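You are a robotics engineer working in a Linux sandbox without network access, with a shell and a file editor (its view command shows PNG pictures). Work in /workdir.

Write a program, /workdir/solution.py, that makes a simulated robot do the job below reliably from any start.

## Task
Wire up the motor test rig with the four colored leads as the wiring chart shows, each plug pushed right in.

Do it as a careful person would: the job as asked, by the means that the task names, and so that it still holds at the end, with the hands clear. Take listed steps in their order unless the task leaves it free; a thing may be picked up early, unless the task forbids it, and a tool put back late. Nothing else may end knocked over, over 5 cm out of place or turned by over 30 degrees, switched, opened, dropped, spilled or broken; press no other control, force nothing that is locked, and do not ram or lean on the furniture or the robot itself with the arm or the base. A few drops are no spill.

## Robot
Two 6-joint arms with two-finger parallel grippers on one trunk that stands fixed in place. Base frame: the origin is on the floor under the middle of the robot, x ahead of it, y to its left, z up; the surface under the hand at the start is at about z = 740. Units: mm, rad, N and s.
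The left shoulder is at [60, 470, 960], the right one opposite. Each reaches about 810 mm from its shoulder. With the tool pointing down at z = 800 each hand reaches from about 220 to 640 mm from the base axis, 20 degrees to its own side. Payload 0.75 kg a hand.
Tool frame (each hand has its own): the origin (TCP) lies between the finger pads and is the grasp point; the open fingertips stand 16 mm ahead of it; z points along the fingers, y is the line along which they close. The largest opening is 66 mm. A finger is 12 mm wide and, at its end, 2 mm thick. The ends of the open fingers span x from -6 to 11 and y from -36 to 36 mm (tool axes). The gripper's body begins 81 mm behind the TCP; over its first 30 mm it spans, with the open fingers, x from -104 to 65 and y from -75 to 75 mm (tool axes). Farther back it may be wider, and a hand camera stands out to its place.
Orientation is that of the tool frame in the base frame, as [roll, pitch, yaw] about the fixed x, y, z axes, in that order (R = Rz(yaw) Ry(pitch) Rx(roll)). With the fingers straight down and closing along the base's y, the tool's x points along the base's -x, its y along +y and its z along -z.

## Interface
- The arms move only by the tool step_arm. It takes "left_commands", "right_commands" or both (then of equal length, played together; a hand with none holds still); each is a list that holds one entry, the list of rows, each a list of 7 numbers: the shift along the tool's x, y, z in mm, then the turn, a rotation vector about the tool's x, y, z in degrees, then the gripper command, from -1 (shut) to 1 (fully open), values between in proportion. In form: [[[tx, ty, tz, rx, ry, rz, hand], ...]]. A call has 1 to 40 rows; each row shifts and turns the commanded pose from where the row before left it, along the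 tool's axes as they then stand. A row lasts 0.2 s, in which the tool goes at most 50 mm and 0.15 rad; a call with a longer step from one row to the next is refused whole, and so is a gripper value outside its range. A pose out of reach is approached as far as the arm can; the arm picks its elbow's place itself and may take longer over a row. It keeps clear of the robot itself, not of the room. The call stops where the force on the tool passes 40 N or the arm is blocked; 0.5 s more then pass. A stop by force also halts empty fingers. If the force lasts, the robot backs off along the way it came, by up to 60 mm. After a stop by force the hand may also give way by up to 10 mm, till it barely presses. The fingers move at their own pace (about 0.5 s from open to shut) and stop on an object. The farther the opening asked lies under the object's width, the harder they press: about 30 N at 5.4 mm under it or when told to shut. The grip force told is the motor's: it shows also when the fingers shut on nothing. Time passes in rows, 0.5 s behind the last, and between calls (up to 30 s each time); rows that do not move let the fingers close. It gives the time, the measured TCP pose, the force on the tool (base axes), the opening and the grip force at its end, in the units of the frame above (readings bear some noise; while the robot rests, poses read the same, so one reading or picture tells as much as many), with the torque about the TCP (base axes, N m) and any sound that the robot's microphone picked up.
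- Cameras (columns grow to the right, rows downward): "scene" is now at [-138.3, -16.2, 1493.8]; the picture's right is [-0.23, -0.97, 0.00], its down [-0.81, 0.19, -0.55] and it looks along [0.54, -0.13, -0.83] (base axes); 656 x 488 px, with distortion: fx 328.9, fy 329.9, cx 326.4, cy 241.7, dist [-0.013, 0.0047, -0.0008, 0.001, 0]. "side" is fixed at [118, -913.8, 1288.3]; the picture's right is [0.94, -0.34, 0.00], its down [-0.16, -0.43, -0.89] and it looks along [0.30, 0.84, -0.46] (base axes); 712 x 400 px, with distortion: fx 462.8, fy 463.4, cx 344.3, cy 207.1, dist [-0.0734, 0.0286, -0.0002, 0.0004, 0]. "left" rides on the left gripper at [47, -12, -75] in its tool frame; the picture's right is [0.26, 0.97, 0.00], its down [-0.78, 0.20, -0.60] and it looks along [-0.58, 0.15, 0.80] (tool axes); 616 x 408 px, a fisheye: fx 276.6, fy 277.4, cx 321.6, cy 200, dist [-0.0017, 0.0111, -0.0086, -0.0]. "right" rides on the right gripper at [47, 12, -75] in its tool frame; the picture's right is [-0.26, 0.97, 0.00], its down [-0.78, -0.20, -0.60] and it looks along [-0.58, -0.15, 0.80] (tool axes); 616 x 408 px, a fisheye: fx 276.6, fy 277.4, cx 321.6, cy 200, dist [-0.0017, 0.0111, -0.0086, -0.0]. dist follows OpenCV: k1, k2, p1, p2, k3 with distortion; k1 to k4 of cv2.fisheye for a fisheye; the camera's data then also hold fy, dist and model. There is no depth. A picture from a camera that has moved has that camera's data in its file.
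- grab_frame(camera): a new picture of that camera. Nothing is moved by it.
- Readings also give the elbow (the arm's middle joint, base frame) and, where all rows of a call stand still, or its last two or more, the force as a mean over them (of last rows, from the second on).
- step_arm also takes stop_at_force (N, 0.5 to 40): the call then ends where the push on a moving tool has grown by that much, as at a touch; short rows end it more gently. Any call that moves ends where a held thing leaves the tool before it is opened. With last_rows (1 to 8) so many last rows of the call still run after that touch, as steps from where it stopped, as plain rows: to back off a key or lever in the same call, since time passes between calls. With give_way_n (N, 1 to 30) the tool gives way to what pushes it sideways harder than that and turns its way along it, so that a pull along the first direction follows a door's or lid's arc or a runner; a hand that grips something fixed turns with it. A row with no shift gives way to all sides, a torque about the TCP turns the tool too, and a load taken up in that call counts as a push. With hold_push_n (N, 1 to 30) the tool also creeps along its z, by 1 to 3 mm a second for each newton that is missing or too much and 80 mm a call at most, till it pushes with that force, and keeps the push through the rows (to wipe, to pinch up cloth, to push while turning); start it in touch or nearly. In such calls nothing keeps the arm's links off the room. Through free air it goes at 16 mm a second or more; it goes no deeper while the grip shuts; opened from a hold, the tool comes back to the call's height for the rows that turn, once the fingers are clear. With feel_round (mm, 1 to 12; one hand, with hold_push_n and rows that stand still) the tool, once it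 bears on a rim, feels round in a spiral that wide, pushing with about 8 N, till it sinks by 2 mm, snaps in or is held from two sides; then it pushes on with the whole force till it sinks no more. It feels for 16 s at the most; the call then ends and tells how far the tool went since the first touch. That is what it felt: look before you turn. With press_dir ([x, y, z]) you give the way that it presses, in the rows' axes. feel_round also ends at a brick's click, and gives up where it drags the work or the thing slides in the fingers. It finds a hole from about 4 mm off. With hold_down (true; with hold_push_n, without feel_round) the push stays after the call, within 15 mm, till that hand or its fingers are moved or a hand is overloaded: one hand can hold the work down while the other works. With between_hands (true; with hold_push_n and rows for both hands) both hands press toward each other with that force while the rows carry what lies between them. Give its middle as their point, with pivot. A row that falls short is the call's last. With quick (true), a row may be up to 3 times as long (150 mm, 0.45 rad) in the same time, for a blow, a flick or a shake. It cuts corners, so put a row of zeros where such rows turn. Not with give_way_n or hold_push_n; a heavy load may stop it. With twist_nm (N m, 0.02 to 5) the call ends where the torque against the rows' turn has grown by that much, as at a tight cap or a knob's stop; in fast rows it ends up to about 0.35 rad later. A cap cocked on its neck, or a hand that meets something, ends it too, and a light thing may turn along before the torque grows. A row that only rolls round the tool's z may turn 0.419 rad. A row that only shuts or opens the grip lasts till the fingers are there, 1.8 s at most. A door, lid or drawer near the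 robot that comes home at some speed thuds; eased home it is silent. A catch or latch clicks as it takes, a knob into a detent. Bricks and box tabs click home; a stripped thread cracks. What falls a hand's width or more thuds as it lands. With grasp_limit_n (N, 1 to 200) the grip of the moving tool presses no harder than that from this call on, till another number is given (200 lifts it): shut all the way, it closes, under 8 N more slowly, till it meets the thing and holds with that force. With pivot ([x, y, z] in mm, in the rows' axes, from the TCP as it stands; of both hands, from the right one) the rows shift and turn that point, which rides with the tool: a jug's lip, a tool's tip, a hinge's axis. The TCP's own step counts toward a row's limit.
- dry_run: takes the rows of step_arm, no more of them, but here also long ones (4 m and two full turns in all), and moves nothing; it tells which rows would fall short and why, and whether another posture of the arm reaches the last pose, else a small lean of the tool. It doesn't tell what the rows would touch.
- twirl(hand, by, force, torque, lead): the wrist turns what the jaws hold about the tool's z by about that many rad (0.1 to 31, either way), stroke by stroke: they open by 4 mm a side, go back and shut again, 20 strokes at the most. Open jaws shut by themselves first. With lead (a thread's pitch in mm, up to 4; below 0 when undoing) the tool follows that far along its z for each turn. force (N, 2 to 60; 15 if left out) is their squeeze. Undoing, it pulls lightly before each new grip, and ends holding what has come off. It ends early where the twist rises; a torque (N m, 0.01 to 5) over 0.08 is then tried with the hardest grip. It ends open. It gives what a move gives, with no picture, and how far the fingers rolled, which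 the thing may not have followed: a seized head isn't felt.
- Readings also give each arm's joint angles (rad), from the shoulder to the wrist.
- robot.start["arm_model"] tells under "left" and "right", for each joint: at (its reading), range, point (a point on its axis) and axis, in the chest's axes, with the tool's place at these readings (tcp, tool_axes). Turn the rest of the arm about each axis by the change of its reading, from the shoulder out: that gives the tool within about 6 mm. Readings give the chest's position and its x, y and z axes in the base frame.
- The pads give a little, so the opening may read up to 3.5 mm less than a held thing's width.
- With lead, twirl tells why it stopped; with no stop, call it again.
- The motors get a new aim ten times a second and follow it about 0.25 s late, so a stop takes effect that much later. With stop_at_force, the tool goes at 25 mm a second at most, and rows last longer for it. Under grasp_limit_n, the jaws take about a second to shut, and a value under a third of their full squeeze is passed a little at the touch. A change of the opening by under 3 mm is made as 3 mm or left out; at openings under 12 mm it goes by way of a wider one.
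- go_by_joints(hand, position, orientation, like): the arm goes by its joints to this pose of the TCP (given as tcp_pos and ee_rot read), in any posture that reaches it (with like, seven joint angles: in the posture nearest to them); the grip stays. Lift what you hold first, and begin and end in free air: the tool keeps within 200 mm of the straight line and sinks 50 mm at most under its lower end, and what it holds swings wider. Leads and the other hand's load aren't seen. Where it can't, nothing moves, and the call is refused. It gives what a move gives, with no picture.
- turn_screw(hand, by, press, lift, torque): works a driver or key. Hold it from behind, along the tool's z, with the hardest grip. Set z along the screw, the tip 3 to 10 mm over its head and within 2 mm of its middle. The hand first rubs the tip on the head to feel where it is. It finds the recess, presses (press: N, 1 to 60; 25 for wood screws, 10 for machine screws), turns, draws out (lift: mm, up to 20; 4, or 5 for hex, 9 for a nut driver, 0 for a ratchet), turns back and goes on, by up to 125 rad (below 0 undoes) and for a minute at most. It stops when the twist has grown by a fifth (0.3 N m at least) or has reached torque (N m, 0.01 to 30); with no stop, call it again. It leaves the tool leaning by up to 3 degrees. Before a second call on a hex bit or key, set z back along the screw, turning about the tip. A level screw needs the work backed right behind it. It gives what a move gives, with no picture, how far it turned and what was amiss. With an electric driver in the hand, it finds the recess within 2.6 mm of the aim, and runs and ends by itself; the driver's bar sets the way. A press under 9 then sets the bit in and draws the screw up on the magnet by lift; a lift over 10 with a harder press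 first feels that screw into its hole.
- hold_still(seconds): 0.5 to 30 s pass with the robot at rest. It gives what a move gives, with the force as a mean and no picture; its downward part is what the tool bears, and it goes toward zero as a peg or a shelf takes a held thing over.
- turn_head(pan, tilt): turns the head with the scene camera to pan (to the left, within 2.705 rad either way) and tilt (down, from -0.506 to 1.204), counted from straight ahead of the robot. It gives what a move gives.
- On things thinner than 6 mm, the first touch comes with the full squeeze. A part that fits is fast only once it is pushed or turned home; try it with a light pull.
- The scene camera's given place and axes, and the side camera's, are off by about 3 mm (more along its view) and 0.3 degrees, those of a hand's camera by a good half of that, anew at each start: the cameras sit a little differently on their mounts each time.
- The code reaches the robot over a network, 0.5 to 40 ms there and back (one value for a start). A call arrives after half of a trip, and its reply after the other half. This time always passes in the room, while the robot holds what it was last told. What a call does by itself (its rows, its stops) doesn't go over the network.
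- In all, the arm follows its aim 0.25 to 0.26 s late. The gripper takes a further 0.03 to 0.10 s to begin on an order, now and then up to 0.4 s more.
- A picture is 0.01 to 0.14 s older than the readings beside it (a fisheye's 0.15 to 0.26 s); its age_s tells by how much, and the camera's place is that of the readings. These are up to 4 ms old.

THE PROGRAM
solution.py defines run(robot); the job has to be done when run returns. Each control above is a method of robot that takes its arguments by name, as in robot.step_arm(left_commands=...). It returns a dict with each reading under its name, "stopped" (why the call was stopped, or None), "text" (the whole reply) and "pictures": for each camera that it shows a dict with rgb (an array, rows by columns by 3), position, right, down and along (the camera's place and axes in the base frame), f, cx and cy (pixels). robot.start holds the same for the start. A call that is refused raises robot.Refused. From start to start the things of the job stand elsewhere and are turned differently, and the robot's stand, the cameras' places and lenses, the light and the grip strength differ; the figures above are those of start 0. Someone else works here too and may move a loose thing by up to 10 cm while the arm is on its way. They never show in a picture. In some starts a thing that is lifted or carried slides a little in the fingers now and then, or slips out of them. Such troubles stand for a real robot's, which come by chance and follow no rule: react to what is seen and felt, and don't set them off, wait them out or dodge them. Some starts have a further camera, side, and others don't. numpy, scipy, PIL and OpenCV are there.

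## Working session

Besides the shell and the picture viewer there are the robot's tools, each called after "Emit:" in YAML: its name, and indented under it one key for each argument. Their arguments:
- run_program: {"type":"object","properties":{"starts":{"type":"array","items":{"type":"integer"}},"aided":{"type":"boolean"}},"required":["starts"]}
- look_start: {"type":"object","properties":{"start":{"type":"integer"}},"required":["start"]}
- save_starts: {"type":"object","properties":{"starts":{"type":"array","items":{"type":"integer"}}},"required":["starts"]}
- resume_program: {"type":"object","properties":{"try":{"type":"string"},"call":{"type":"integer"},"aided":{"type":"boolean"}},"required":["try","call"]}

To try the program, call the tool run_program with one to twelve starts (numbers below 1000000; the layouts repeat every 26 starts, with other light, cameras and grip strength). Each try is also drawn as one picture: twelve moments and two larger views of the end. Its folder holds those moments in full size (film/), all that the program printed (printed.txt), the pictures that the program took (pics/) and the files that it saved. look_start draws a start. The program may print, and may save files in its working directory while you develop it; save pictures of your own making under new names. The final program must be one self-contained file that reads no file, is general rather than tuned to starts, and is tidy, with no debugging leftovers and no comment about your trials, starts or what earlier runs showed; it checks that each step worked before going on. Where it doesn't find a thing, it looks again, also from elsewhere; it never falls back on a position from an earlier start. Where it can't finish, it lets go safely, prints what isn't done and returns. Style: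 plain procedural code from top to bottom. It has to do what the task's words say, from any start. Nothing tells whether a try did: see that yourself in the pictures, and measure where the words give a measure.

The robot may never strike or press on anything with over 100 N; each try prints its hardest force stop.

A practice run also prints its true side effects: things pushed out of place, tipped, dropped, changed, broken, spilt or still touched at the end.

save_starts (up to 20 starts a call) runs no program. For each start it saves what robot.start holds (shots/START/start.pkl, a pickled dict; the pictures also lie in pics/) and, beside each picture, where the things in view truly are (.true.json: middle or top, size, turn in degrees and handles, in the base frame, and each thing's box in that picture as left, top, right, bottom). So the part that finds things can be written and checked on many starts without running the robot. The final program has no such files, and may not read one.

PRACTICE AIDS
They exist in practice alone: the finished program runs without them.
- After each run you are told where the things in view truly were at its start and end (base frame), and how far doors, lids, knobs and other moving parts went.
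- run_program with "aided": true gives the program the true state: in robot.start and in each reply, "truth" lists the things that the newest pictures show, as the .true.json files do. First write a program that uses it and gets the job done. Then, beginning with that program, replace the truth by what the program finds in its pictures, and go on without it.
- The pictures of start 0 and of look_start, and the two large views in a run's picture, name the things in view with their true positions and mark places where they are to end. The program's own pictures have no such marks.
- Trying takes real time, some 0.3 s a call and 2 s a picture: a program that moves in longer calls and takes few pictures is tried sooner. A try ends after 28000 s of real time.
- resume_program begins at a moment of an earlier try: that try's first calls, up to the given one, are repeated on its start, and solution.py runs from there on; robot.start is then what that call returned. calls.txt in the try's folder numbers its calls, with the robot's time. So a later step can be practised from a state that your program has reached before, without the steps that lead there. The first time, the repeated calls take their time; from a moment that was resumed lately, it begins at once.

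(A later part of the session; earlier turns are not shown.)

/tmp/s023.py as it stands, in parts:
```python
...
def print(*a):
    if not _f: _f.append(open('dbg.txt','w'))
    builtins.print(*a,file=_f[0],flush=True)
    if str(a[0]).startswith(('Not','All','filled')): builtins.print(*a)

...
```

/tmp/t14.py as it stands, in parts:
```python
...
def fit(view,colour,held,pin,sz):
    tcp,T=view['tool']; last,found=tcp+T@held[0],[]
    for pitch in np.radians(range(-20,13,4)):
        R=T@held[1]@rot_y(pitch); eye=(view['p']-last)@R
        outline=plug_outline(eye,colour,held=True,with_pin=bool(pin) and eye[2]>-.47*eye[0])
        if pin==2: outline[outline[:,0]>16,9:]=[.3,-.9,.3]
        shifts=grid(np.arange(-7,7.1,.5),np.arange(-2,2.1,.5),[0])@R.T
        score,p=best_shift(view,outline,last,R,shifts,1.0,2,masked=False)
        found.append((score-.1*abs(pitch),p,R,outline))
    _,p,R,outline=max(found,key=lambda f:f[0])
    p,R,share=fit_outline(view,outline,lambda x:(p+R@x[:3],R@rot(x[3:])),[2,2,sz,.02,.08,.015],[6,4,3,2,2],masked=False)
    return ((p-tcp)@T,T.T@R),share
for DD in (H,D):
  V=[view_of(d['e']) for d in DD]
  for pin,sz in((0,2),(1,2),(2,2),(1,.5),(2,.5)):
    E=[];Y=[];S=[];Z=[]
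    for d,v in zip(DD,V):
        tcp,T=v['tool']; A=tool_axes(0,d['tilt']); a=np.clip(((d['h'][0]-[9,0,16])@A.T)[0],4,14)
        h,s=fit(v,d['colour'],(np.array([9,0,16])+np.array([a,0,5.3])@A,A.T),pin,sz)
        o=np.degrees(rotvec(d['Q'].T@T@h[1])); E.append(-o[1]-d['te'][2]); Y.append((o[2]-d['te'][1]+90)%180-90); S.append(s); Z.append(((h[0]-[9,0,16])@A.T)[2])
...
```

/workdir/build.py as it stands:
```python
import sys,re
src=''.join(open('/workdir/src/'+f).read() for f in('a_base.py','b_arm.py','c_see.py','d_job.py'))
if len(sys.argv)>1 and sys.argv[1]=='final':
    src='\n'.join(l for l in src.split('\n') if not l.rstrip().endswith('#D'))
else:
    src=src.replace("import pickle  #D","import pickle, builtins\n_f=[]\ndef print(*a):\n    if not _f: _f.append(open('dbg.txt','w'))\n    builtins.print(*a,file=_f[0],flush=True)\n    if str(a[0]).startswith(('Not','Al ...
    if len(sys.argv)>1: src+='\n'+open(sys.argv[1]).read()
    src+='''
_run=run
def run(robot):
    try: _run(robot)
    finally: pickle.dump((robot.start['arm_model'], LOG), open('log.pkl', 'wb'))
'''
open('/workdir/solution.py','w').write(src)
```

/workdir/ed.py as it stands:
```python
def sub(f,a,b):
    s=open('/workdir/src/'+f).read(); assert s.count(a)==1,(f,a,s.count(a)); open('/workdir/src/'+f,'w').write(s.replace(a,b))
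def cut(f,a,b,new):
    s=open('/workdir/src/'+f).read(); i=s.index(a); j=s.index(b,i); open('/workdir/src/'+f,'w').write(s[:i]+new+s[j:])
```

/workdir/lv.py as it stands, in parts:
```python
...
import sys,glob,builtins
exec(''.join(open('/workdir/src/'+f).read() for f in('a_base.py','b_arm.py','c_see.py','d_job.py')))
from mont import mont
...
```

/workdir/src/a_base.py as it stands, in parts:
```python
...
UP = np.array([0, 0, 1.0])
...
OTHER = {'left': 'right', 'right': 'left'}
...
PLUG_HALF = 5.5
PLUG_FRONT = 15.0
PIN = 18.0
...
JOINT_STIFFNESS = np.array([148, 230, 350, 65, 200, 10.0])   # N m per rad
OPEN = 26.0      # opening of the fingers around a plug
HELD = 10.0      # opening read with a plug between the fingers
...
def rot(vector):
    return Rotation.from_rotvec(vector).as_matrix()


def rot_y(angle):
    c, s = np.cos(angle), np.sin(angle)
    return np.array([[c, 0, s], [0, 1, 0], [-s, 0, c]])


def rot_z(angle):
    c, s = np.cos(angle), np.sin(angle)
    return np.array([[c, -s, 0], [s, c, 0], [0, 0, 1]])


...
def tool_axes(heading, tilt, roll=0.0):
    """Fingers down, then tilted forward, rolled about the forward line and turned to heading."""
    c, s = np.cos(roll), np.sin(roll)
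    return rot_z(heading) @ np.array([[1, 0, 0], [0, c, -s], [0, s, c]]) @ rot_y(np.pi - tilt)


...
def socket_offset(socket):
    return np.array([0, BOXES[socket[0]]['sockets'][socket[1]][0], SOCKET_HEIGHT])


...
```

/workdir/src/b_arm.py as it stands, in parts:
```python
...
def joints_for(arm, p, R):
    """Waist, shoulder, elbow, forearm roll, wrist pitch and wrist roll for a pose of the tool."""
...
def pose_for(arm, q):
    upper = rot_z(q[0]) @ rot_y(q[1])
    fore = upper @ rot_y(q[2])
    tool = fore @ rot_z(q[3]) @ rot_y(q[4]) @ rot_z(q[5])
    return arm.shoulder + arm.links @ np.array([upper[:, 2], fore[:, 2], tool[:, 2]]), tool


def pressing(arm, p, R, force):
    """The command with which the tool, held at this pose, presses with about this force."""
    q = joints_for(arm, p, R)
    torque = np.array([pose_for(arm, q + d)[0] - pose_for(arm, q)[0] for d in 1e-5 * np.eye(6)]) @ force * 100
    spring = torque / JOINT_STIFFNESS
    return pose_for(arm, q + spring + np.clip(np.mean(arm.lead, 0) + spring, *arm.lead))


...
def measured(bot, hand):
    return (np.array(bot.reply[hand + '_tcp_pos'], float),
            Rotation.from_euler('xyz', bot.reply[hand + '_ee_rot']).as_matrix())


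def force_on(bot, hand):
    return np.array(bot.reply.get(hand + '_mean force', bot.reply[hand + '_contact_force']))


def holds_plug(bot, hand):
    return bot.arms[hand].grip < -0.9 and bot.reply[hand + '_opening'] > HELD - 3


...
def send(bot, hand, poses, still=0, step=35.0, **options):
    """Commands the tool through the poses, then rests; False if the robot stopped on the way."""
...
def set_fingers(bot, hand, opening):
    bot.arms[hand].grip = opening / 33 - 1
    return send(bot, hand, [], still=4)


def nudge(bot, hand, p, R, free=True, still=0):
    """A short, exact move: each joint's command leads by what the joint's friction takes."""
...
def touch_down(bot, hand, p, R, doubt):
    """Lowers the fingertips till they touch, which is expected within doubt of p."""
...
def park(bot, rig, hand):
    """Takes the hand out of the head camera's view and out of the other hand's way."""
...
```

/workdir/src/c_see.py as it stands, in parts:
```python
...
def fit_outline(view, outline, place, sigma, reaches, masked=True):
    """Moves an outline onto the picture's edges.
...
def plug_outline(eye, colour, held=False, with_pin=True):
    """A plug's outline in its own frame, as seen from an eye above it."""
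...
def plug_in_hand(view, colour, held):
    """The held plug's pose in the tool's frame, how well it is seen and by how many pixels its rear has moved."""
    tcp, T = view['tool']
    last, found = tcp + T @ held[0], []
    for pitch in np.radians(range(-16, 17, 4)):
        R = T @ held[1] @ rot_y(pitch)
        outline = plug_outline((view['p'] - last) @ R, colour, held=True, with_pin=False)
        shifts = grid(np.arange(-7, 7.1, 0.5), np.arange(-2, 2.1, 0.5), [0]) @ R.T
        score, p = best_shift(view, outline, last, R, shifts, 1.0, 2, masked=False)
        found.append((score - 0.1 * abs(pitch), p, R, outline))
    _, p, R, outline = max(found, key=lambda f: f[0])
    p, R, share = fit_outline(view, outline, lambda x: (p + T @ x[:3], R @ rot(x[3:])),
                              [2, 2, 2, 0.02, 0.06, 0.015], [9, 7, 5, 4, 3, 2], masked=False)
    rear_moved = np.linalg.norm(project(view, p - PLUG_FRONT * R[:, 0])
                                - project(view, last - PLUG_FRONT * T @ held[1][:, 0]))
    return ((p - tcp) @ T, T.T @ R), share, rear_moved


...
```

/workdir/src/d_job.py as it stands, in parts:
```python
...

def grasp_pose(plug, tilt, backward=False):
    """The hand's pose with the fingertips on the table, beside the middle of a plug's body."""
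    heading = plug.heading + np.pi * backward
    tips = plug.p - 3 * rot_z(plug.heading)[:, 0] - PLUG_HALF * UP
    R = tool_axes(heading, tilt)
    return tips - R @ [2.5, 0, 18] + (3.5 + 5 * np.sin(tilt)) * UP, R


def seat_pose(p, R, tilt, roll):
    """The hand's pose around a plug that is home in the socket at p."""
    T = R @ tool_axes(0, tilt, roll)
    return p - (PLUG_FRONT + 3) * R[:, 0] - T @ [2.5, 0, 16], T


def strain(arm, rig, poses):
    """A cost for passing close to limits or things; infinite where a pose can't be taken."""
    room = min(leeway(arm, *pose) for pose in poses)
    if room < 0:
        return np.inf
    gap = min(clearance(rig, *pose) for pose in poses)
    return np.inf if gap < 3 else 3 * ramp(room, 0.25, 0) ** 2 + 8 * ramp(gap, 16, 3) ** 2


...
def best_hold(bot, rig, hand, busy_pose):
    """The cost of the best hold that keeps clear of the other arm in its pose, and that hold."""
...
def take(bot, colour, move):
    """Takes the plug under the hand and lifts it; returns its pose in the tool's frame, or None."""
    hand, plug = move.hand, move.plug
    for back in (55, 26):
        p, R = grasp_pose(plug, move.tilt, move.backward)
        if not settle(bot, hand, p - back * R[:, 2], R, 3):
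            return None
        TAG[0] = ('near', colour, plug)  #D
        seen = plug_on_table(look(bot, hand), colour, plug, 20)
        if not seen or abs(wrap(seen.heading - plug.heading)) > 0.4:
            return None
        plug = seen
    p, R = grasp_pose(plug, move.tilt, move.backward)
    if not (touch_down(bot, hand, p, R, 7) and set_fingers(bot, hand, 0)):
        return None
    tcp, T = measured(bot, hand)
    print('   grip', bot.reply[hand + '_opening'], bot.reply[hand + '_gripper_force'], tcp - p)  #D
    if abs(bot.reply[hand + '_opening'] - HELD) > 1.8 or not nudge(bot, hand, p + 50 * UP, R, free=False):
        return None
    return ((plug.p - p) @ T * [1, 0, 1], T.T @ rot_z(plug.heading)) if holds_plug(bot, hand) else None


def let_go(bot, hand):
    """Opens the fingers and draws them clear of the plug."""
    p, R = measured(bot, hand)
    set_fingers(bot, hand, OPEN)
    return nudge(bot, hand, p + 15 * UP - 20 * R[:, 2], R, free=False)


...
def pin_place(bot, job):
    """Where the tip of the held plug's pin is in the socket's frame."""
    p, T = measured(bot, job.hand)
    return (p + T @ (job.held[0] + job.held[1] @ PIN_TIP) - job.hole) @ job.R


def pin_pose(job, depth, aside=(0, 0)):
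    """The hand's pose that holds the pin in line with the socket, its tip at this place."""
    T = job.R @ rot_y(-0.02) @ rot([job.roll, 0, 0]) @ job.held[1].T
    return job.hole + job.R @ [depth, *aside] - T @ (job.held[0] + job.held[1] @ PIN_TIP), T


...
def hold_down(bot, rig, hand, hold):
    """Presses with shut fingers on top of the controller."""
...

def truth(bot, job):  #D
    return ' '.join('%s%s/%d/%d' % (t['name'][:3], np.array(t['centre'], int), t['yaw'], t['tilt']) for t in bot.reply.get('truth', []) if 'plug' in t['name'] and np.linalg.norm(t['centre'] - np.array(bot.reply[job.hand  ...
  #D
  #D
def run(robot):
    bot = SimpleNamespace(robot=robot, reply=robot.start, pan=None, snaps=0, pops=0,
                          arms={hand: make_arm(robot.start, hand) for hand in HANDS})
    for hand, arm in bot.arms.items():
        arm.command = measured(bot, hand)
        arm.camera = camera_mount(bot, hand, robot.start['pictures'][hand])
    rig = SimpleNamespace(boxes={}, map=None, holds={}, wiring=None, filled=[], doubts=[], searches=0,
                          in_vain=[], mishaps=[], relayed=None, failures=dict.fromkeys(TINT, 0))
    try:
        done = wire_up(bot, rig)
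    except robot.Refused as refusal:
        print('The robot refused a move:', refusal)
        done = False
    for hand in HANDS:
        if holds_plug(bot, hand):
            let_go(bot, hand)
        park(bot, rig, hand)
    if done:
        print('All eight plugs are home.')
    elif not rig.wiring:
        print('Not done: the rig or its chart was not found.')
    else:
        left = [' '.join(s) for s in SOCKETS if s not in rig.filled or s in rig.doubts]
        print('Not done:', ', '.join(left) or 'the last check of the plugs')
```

```bash
cd /workdir; python - <<'E'
s=open('/tmp/t14.py').read()
s=s.replace("""with_pin=bool(pin) and eye[2]>-.47*eye[0])
        if pin==2: outline[outline[:,0]>16,9:]=[.3,-.9,.3]""","with_pin=False)")
s=s.replace("""    p,R,share=fit_outline(view,outline,lambda x:(p+R@x[:3],R@rot(x[3:])),[2,2,sz,.02,.08,.015],[6,4,3,2,2],masked=False)
""","""    p0=p
    p,R,share=fit_outline(view,outline,lambda x:(p+R@x[:3],R@rot(x[3:])),[2,2,sz,.02,.08,.015],[6,4,3,2,2],masked=False)
    eye=(view['p']-p)@R
    if pin and eye[2]>-.45*eye[0]:
        outline=plug_outline(eye,colour,held=True,with_pin=True)
        if pin==2: outline[outline[:,0]>16,9:]=[.3,-.9,.3]
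        outline=np.vstack([outline]+[outline[-7:]]*2)
        p,R,share=fit_outline(view,outline,lambda x:(p+R@x[:3],R@rot(x[3:])),[2,2,sz,.02,.08,.015],[6,5,4,3,2,2],masked=False)
""")
open('/tmp/t14.py','w').write(s)
E
python /tmp/t14.py
```

```text
0 2 med 0.2 mad 1.9 yaw -0.6 2.8 share 0.84 h 5.1 0.6 1 1 0 1 3 1 -0 3 2 1 -0 2 -2 -2 -1 0 -2 1 1 0 -2 -0 0 -1 2 -3 -2 0 -1
1 2 med -0.2 mad 2.4 yaw -0.7 2.9 share 0.70 h 4.8 0.8 4 2 -2 -1 -0 1 2 6 3 0 -5 2 -3 -4 0 1 -6 2 -1 0 -1 -2 -0 -1 1 -3 -3 1 -1
2 2 med -0.2 mad 2.0 yaw -0.6 2.8 share 0.70 h 4.8 0.8 4 2 -2 -1 -0 1 1 5 3 -0 1 2 -2 -3 -0 1 -1 2 -1 -0 -1 -2 -0 -1 1 -3 -1 1 -2
1 0.5 med -0.7 mad 2.8 yaw -0.8 2.8 share 0.70 h 5.2 0.2 4 1 -2 -1 -0 0 2 6 3 0 -5 2 -3 -4 -2 0 -6 1 -2 -1 -3 -3 1 -1 1 -3 -3 -0 -3
2 0.5 med -1.0 mad 2.1 yaw -0.7 2.8 share 0.70 h 5.2 0.2 4 1 -2 -1 -0 0 -1 6 3 0 -2 2 -2 -3 -1 0 -3 1 -2 -1 -3 -3 1 -1 1 -3 -2 0 -3
0 2 med 0.9 mad 1.9 yaw -0.2 1.0 share 0.85 h 5.1 0.6 0 1 2 1 2 3 -1 -1 -0 -0 -2 6 0 0 1 3 2 -3 -0 2 5 4 3 -0 -2 1 3 -0 3 -4 0 1 7 2 -6
1 2 med 2.3 mad 3.0 yaw -0.2 1.0 share 0.66 h 4.7 0.8 1 -1 -0 3 3 5 0 -1 2 -0 -1 7 -2 -0 2 4 1 2 3 3 5 5 4 -0 3 1 3 4 5 3 1 1 7 4 -6
2 2 med 1.1 mad 2.8 yaw -0.2 1.0 share 0.65 h 4.8 0.8 1 -1 -1 1 3 3 -0 -1 1 -0 -1 7 1 1 2 4 1 -3 -3 3 5 5 3 -0 -2 1 3 0 4 -3 2 1 5 4 -6
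1 0.5 med 1.6 mad 2.7 yaw -0.1 1.1 share 0.65 h 5.2 0.2 -2 -1 -1 0 2 5 -1 2 -1 4 -1 6 -2 -6 1 2 1 2 3 3 3 4 4 -1 3 1 2 1 3 -3 2 2 8 3 -8
2 0.5 med 1.0 mad 2.6 yaw -0.2 1.1 share 0.64 h 5.2 0.2 -1 -1 -1 0 2 4 -1 2 -1 4 -1 6 0 -3 1 2 1 -4 2 3 3 4 4 -1 -0 1 2 -1 3 -3 2 1 7 3 -8
```

```bash
cd /workdir; for f in runs/031*/dbg.txt; do echo "## $f"; grep -B6 -E "not taken|no approach" $f | cut -c1-170; grep -B3 -A1 -E "^   ! .*(stop|force|block)" $f | cut -c1-260; done | head -120; grep -h "  down" runs/031*/dbg.txt | awk '{print}' | cut -c1-70 | wc -l
```

```text
## runs/031_start0/dbg.txt
 plan left [442.  -10.  745.5] -40 tilt 0.55 False + 0.3 3.0
   table red ['[437.4 -10.9 745.7] -39 m1.91 s0.56']
   table red ['[438.  -13.2 744.8] -39 m1.84 s0.54', '[424.7  -5.5 760.8] 139 m1.52 s0.52']
   table red ['[436.5 -13.  745.6] -39 m1.88 s0.58', '[426.9  -8.3 756.4] 139 m1.48 s0.48']
   down [ 0.9 -2.3 -4.9] -10.5 [-0.6  1.8  6.2] 2.3
   grip 14.0 29.6 [ 2.8 -0.3 -5.2]
RESULT not taken
## runs/031_start1/dbg.txt
## runs/031_start13/dbg.txt
   check IN+ gap 4.8 0.16
   box IN+ [14.5 15.7 -3.6] [ 2.9 -0.1 -0.3] 0.94
   check IN+ gap 3.4 0.18
== red 152 [(array([340.,  90.]), 50, 1.16), (array([460.,  24.]), 30, 0.52)]
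 plan right [460.   24.  745.5] 30 tilt 0.62 False + 0.45 7.4
   table red ['[504.4  98.  747.2] 9 m1.21 s0.59', '[406.2  17.9 748.1] -124 m0.91 s0.49']
RESULT no approach
## runs/031_start19/dbg.txt
     push 14 [18.6  5.5  6. ] [-11.2  -0.3  -5.4] red[571 194 785]/-106/78
     push 16 [23.4  5.8  7.7] [-9.7 -2.5 -2.2] red[575 193 786]/-106/77
     push 18 [27.6  6.1  8.6] [-10.9  -2.1  -3.9] red[580 193 786]/-107/77
   ! right 523 ['stopped in row 4 (right hand): the arm was blocked; the commanded pose is now the measured one']
   box IN+ [-6.5 15.   6. ] [-1.3  1.6  0.5] 0.27
## runs/031_start21/dbg.txt
 plan right [464.  -62.  745.5] 0 tilt 0.4 False IN+ (array([470. ,   0. , 745.5]), 0) 6.5
   table red ['[457.2 -63.7 752.1] 1 m2.35 s0.98', '[462.7 -64.  749.1] 179 m1.61 s0.54']
   table red ['[454.1 -62.  751.1] 1 m2.34 s1.00', '[459.6 -62.2 749.8] 179 m1.60 s0.56']
   table red ['[452.2 -61.2 750.9] 1 m2.28 s0.94']
   down [-0.1  1.  -7. ] -10.5 [-7.  -7.4  6.8] 1.7
   ! right 609 ['stopped in row 1 (right hand): the force on the tool passed its limit at 40 N (the readings are from after the stop); the commanded pose is now the measu
RESULT not taken
     in (0, -1.3) -1.1:-0 1.0:-0 1.8:-2 1.8:-4 [ 1.8 -0.7 -2. ] red[524   8 780]/-87/90
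     enter 4 [ 3.9  7.4 -4.1] [ 0.8 -5.5 -2.8] red[526  13 778]/-97/94
     enter 5 [ 4.2 12.6 -2.9] [-3.2 -0.3 -1.8] red[527  16 779]/-104/93
   ! left 98 ['stopped in row 4 (left hand): the held thing left the tool; the commanded pose is now the measured one']
     enter 6 [14.3 28.4  2.3] [-3.3  4.  -0.2] 
--
   table red ['[454.1 -62.  751.1] 1 m2.34 s1.00', '[459.6 -62.2 749.8] 179 m1.60 s0.56']
   table red ['[452.2 -61.2 750.9] 1 m2.28 s0.94']
   down [-0.1  1.  -7. ] -10.5 [-7.  -7.4  6.8] 1.7
   ! right 609 ['stopped in row 1 (right hand): the force on the tool passed its limit at 40 N (the readings are from after the stop); the commanded pose is now the measured one']
RESULT not taken
## runs/031_start5/dbg.txt
 plan right [378.  -98.  745.5] 20 tilt 0.45 False OUT B 0 1.3
   table blue ['[375.1 -85.8 747.4] 24 m2.24 s1.00', '[380.3 -83.9 746.9] -161 m1.48 s0.55', '[ 414.4 -169.6  744.6] 24 m1.63 s0.73', '[ 421.5 -168.6  741.2] -155 m1.02 s
   table blue ['[374.5 -86.4 745.2] 23 m2.25 s0.94', '[378.3 -85.  745.5] -159 m1.45 s0.44']
   table blue ['[372.6 -86.7 745.9] 23 m2.23 s0.94', '[375.7 -85.9 744.9] -159 m1.41 s0.42']
   down [ 0.2  2.1 -4.4] -8.0 [-6.6 -7.3  7.2] 2.8
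   ! right 265 ['stopped in row 1 (right hand): the force on the tool passed its limit at 40 N (the readings are from after the stop); the commanded pose is now the measu
RESULT not taken
   table blue ['[374.5 -86.4 745.2] 23 m2.25 s0.94', '[378.3 -85.  745.5] -159 m1.45 s0.44']
   table blue ['[372.6 -86.7 745.9] 23 m2.23 s0.94', '[375.7 -85.9 744.9] -159 m1.41 s0.42']
   down [ 0.2  2.1 -4.4] -8.0 [-6.6 -7.3  7.2] 2.8
   ! right 265 ['stopped in row 1 (right hand): the force on the tool passed its limit at 40 N (the readings are from after the stop); the commanded pose is now the measured one']
RESULT not taken
## runs/031_start7/dbg.txt
 plan left [531.1  71.5 745.5] -174 tilt 0.55 True IN+ (array([410. , 120. , 745.5]), 60) 8.5
   table red ['[526.4  73.  747.9] -5 m1.64 s0.67', '[529.4  73.4 748.2] -176 m1.56 s0.49']
 plan left [526.4  73.  745.5] -5 tilt 0.55 False IN+ 0 2.2
   table red ['[520.7  78.5 738.4] 51 m1.64 s0.55', '[520.3  74.1 754.8] -3 m1.74 s0.63', '[534.5  74.  749.6] -180 m1.22 s0.41']
   table red ['[531.   73.8 750.2] -4 m1.78 s0.72', '[525.2  74.2 757.2] -176 m1.25 s0.48']
   table red []
RESULT not taken
## runs/031_start9/dbg.txt
108
```

```bash
cd /workdir; cat > /tmp/e1.py <<'E'
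import sys; sys.path.insert(0,'/workdir')
from ed import *
sub('a_base.py','''OPEN = 26.0 ''','''HEEL = np.array([9, 0, 16.0])   # the edge of the fingertips that is lowest when they tilt forward
OPEN = 26.0 ''')
cut('d_job.py','def grasp_pose(','def strain(','''def grasp_pose(plug, tilt, backward=False):
    """The hand's pose with the fingertips on the table, beside the middle of a plug's body."""
    R = tool_axes(plug.heading + np.pi * backward, tilt)
    return plug.p - rot_z(plug.heading) @ [-3 if backward else 9, 0, PLUG_HALF - 1] - R @ HEEL, R


def seat_pose(p, R, tilt, roll):
    """The hand's pose around a plug that is home in the socket at p."""
    T = R @ tool_axes(0, tilt, roll)
    return p - R @ rot([roll, 0, 0]) @ [PLUG_FRONT + 9, 0, PLUG_HALF] - T @ HEEL, T


''')
cut('d_job.py','''    if not (touch_down(bot, hand, p, R, 7) and set_fingers''','def let_go','''    if not touch_down(bot, hand, p, R, 6):
        return None
    tcp, T = measured(bot, hand)
    middle = np.r_[plug.p[:2], (tcp + T @ HEEL)[2] + PLUG_HALF]
    if not (nudge(bot, hand, tcp + 0.8 * UP, T, free=False, rising=True) and set_fingers(bot, hand, 0)):
        return None
    touched = tcp  #D
    tcp, T = measured(bot, hand)
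    print('   grip', bot.reply[hand + '_opening'], bot.reply[hand + '_gripper_force'], tcp - p, tcp - touched, force_on(bot, hand))  #D
    if abs(bot.reply[hand + '_opening'] - HELD) > 1.8 or not nudge(bot, hand, p + 50 * UP, R, free=False):
        return None
    return ((middle - tcp) @ T * [1, 0, 1], T.T @ rot_z(plug.heading)) if holds_plug(bot, hand) else None


''')
sub('d_job.py','free=False, rising=True)','free=False)')
sub('c_see.py','for pitch in np.radians(range(-16, 17, 4)):','for pitch in np.radians(range(-20, 13, 4)):')
sub('c_see.py','''    p, R, share = fit_outline(view, outline, lambda x: (p + T @ x[:3], R @ rot(x[3:])),
                              [2, 2, 2, 0.02, 0.06, 0.015], [9, 7, 5, 4, 3, 2], masked=False)''','''    p, R, share = fit_outline(view, outline, lambda x: (p + R @ x[:3], R @ rot(x[3:])),
                              [2, 2, 1, 0.02, 0.08, 0.015], [6, 4, 3, 2, 2], masked=False)''')
cut('d_job.py','def truth(bot, job):','def run(robot)','''def truth(bot, job):  #D
    tcp, T = np.array(bot.reply[job.hand + '_tcp_pos']), bot.reply.get('truth', [])  #D
    P = [x for x in T if x['name'] == job.colour + ' plug' and np.linalg.norm(x['centre'] - tcp) < 40]  #D
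    B = [x for x in T if x['name'] == {'supply': 'bench supply', 'controller': 'speed controller', 'motor': 'motor stand'}[job.socket[0]]]  #D
    if not P: return ''  #D
    P = P[0]; yaw = (P['yaw'] + 180) % 180 - 90; tilt = P['tilt'] - 90  #D
    if not B: return 'T ? %s %d %d' % (np.array(P['centre'], int), yaw, tilt)  #D
    B = B[0]; Q = rot_z(np.radians(B['yaw'] + 90))  #D
    hole = np.array([*B['centre'][:2], 740.]) - (59.5 if job.socket[0] == 'supply' else 65) * Q[:, 0] + Q @ socket_offset(job.socket)  #D
    return 'T %s y%d p%d box%s%d' % ((P['centre'] + rot_z(np.radians(yaw)) @ rot_y(-np.radians(tilt)) @ [30, 0, 0] - hole) @ Q, yaw - B['yaw'] - 90, tilt, np.array(B['centre'][:2], int), B['yaw'] + 90)  #D
  #D
  #D
''')
E
python /tmp/e1.py; grep -n "OPEN = \|HEEL" src/*.py; python plan_test.py 0 1 5 7 2>&1 | tail -40
```

```text
src/a_base.py:58:HEEL = np.array([9, 0, 16.0])   # the edge of the fingertips that is lowest when they tilt forward
src/a_base.py:59:OPEN = 26.0      # opening of the fingers around a plug
src/d_job.py:69:    return plug.p - rot_z(plug.heading) @ [-3 if backward else 9, 0, PLUG_HALF - 1] - R @ HEEL, R
src/d_job.py:75:    return p - R @ rot([roll, 0, 0]) @ [PLUG_FRONT + 9, 0, PLUG_HALF] - T @ HEEL, T
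src/d_job.py:272:    middle = np.r_[plug.p[:2], (tcp + T @ HEEL)[2] + PLUG_HALF]
0 -95 B:r3H6 M1:r2 M2:r2 A:r4U IN+:l2H1 +:r3 bla>r(350,0,29) -:l1 IN-:r5U 3s
1 -84 IN+:l1H1 +:r2 B:r2H4 M1:r1 bla>rb(270,0,29) -:l1 IN-:l4H2 yel>l(310,-80,-59) M2:r2 A:r4U 4s
5 -7 IN+:l1H2 +:l2 bla>r(390,20,29) -:l1 IN-:l2H4 B:r1H1 M1:r2 yel>l(370,-20,-29) M2:r1 A:r2H3 7s
7 -42 M1:r1 B:r3H5 red>r(470,0,0) IN+:l1H1 +:l2 yel>l(410,-40,-29) M2:r1 A:r4U bla>r(350,0,29) -:l1 IN-:l4H2 5s
```

```bash
cd /workdir; cat > exp/a.py <<'E'
COUNT = [0]
def spring_of(arm, q, force):
    return np.array([pose_for(arm, q + d)[0] - pose_for(arm, q)[0] for d in 1e-5 * np.eye(6)]) @ force * 100 / JOINT_STIFFNESS

def round_of(bot, job, aim, push, kind, turns):
    arm = bot.arms[job.hand]; d = pin_place(bot, job)[0]
    J = lambda depth, a=(0, 0): joints_for(arm, *pin_pose(job, depth, np.add(aim, a)))
    q = J(d + 1); way = J(d + 2) - q
    mid, half = np.mean(arm.lead, 0), (arm.lead[1] - arm.lead[0]) / 2
    adv = mid + half * np.tanh(way / 0.0005); spring = spring_of(arm, q, push * job.R[:, 0])
    A = np.arange(1, 8 * turns + 1) * np.pi / 4
    if kind == 0:
        r = 5 / np.linalg.norm((job.hole - arm.shoulder)[:2])
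        Q = [q + adv + spring + np.r_[r * np.sin(a), np.zeros(5)] for a in A]
    elif kind == 1:
        Q, last, lead = [], J(d), adv
        for a in A:
            g = J(d + 1, 1.5 * np.array([np.cos(a), np.sin(a)]))
            lead = mid + half * np.tanh((g - last + 0.3 * way) / 0.0004); last = g
            Q.append(g + lead + spring)
        Q.append(q + adv + spring)
    elif kind == 2:
        p, T = pressing(arm, *pin_pose(job, d, np.add(aim, (0, -1.5))), push * job.R[:, 0])
        Q = [joints_for(arm, p + 6 * job.R @ [0, np.cos(a), np.sin(a)], T) for a in A] + [joints_for(arm, p, T)]
    else:
        W = np.array([J(d + 1, 4 * np.array([np.cos(a), np.sin(a)])) - q for a in A])
        centre = q + spring + mid + np.maximum(half - np.abs(W).max(0), 0) * np.tanh(way / 0.0005)
        Q = list(centre + W) + [centre]
    return send(bot, job.hand, [pose_for(arm, x) for x in Q], still=1)

def enter_hole(bot, job, aim):
    hand = job.hand; job.aim = aim
    if not (nudge(bot, hand, *pin_pose(job, -5.5, aim)) and nudge(bot, hand, *pin_pose(job, -3, aim), still=3)):
        return False
    rest = force_on(bot, hand); trace = []
    for depth in (-1, 1, 3, 5, 7, 9, 11, 13):
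        if not nudge(bot, hand, *pin_pose(job, depth, aim), free=False, still=2):
            return False
        trace.append('%.1f:%.0f' % (pin_place(bot, job)[0], (force_on(bot, hand) - rest) @ job.R[:, 0]))
        if (rest - force_on(bot, hand)) @ job.R[:, 0] > 4.5 and pin_place(bot, job)[0] < depth - 1.5:
            break
    print('     in', aim, ' '.join(trace), pin_place(bot, job), rest @ job.R, truth(bot, job))
    return pin_place(bot, job)[0] > 2.6

def push_home(bot, rig, job):
    hand, helper, hold = job.hand, OTHER[job.hand], None
    COUNT[0] += 1; kind = (COUNT[0] + int(bot.robot.start['left_tcp_pos'][0])) % 4; aim = getattr(job, 'aim', (0, 0))
    print('   kind', kind, job.socket[1], hand)
    if job.socket[0] == 'controller' and bot.snaps == job.snaps:
        p, T = measured(bot, hand)
        hold = best_hold(bot, rig, helper, (p + 8 * job.R[:, 0], T))[1]
    if hold:
        hold_down(bot, rig, helper, hold)
    for push in (2, 4, 6, 8, 10, 12, 14, 17, 20, 23):
        place = pin_place(bot, job)
        if bot.snaps > job.snaps or place[0] > PIN + 6 or np.hypot(*place[1:]) > 6 or not round_of(bot, job, aim, push, kind, 1 + (push > 5)):
            break
        print('     push', push, pin_place(bot, job), force_on(bot, hand) @ job.R, truth(bot, job))
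    send(bot, hand, [pressing(bot.arms[hand], *measured(bot, hand), np.zeros(3))])
    if hold:
        nudge(bot, helper, hold.p + 45 * UP, hold.R, free=False)
        park(bot, rig, helper)

_survey = survey
class Enough(Exception): pass
def survey(bot, rig):
    if bot.reply['t'] > 340: raise bot.robot.Refused('enough')
    return _survey(bot, rig)
E
python build.py exp/a.py; python -c "import solution"
```

```text
(no output)
```

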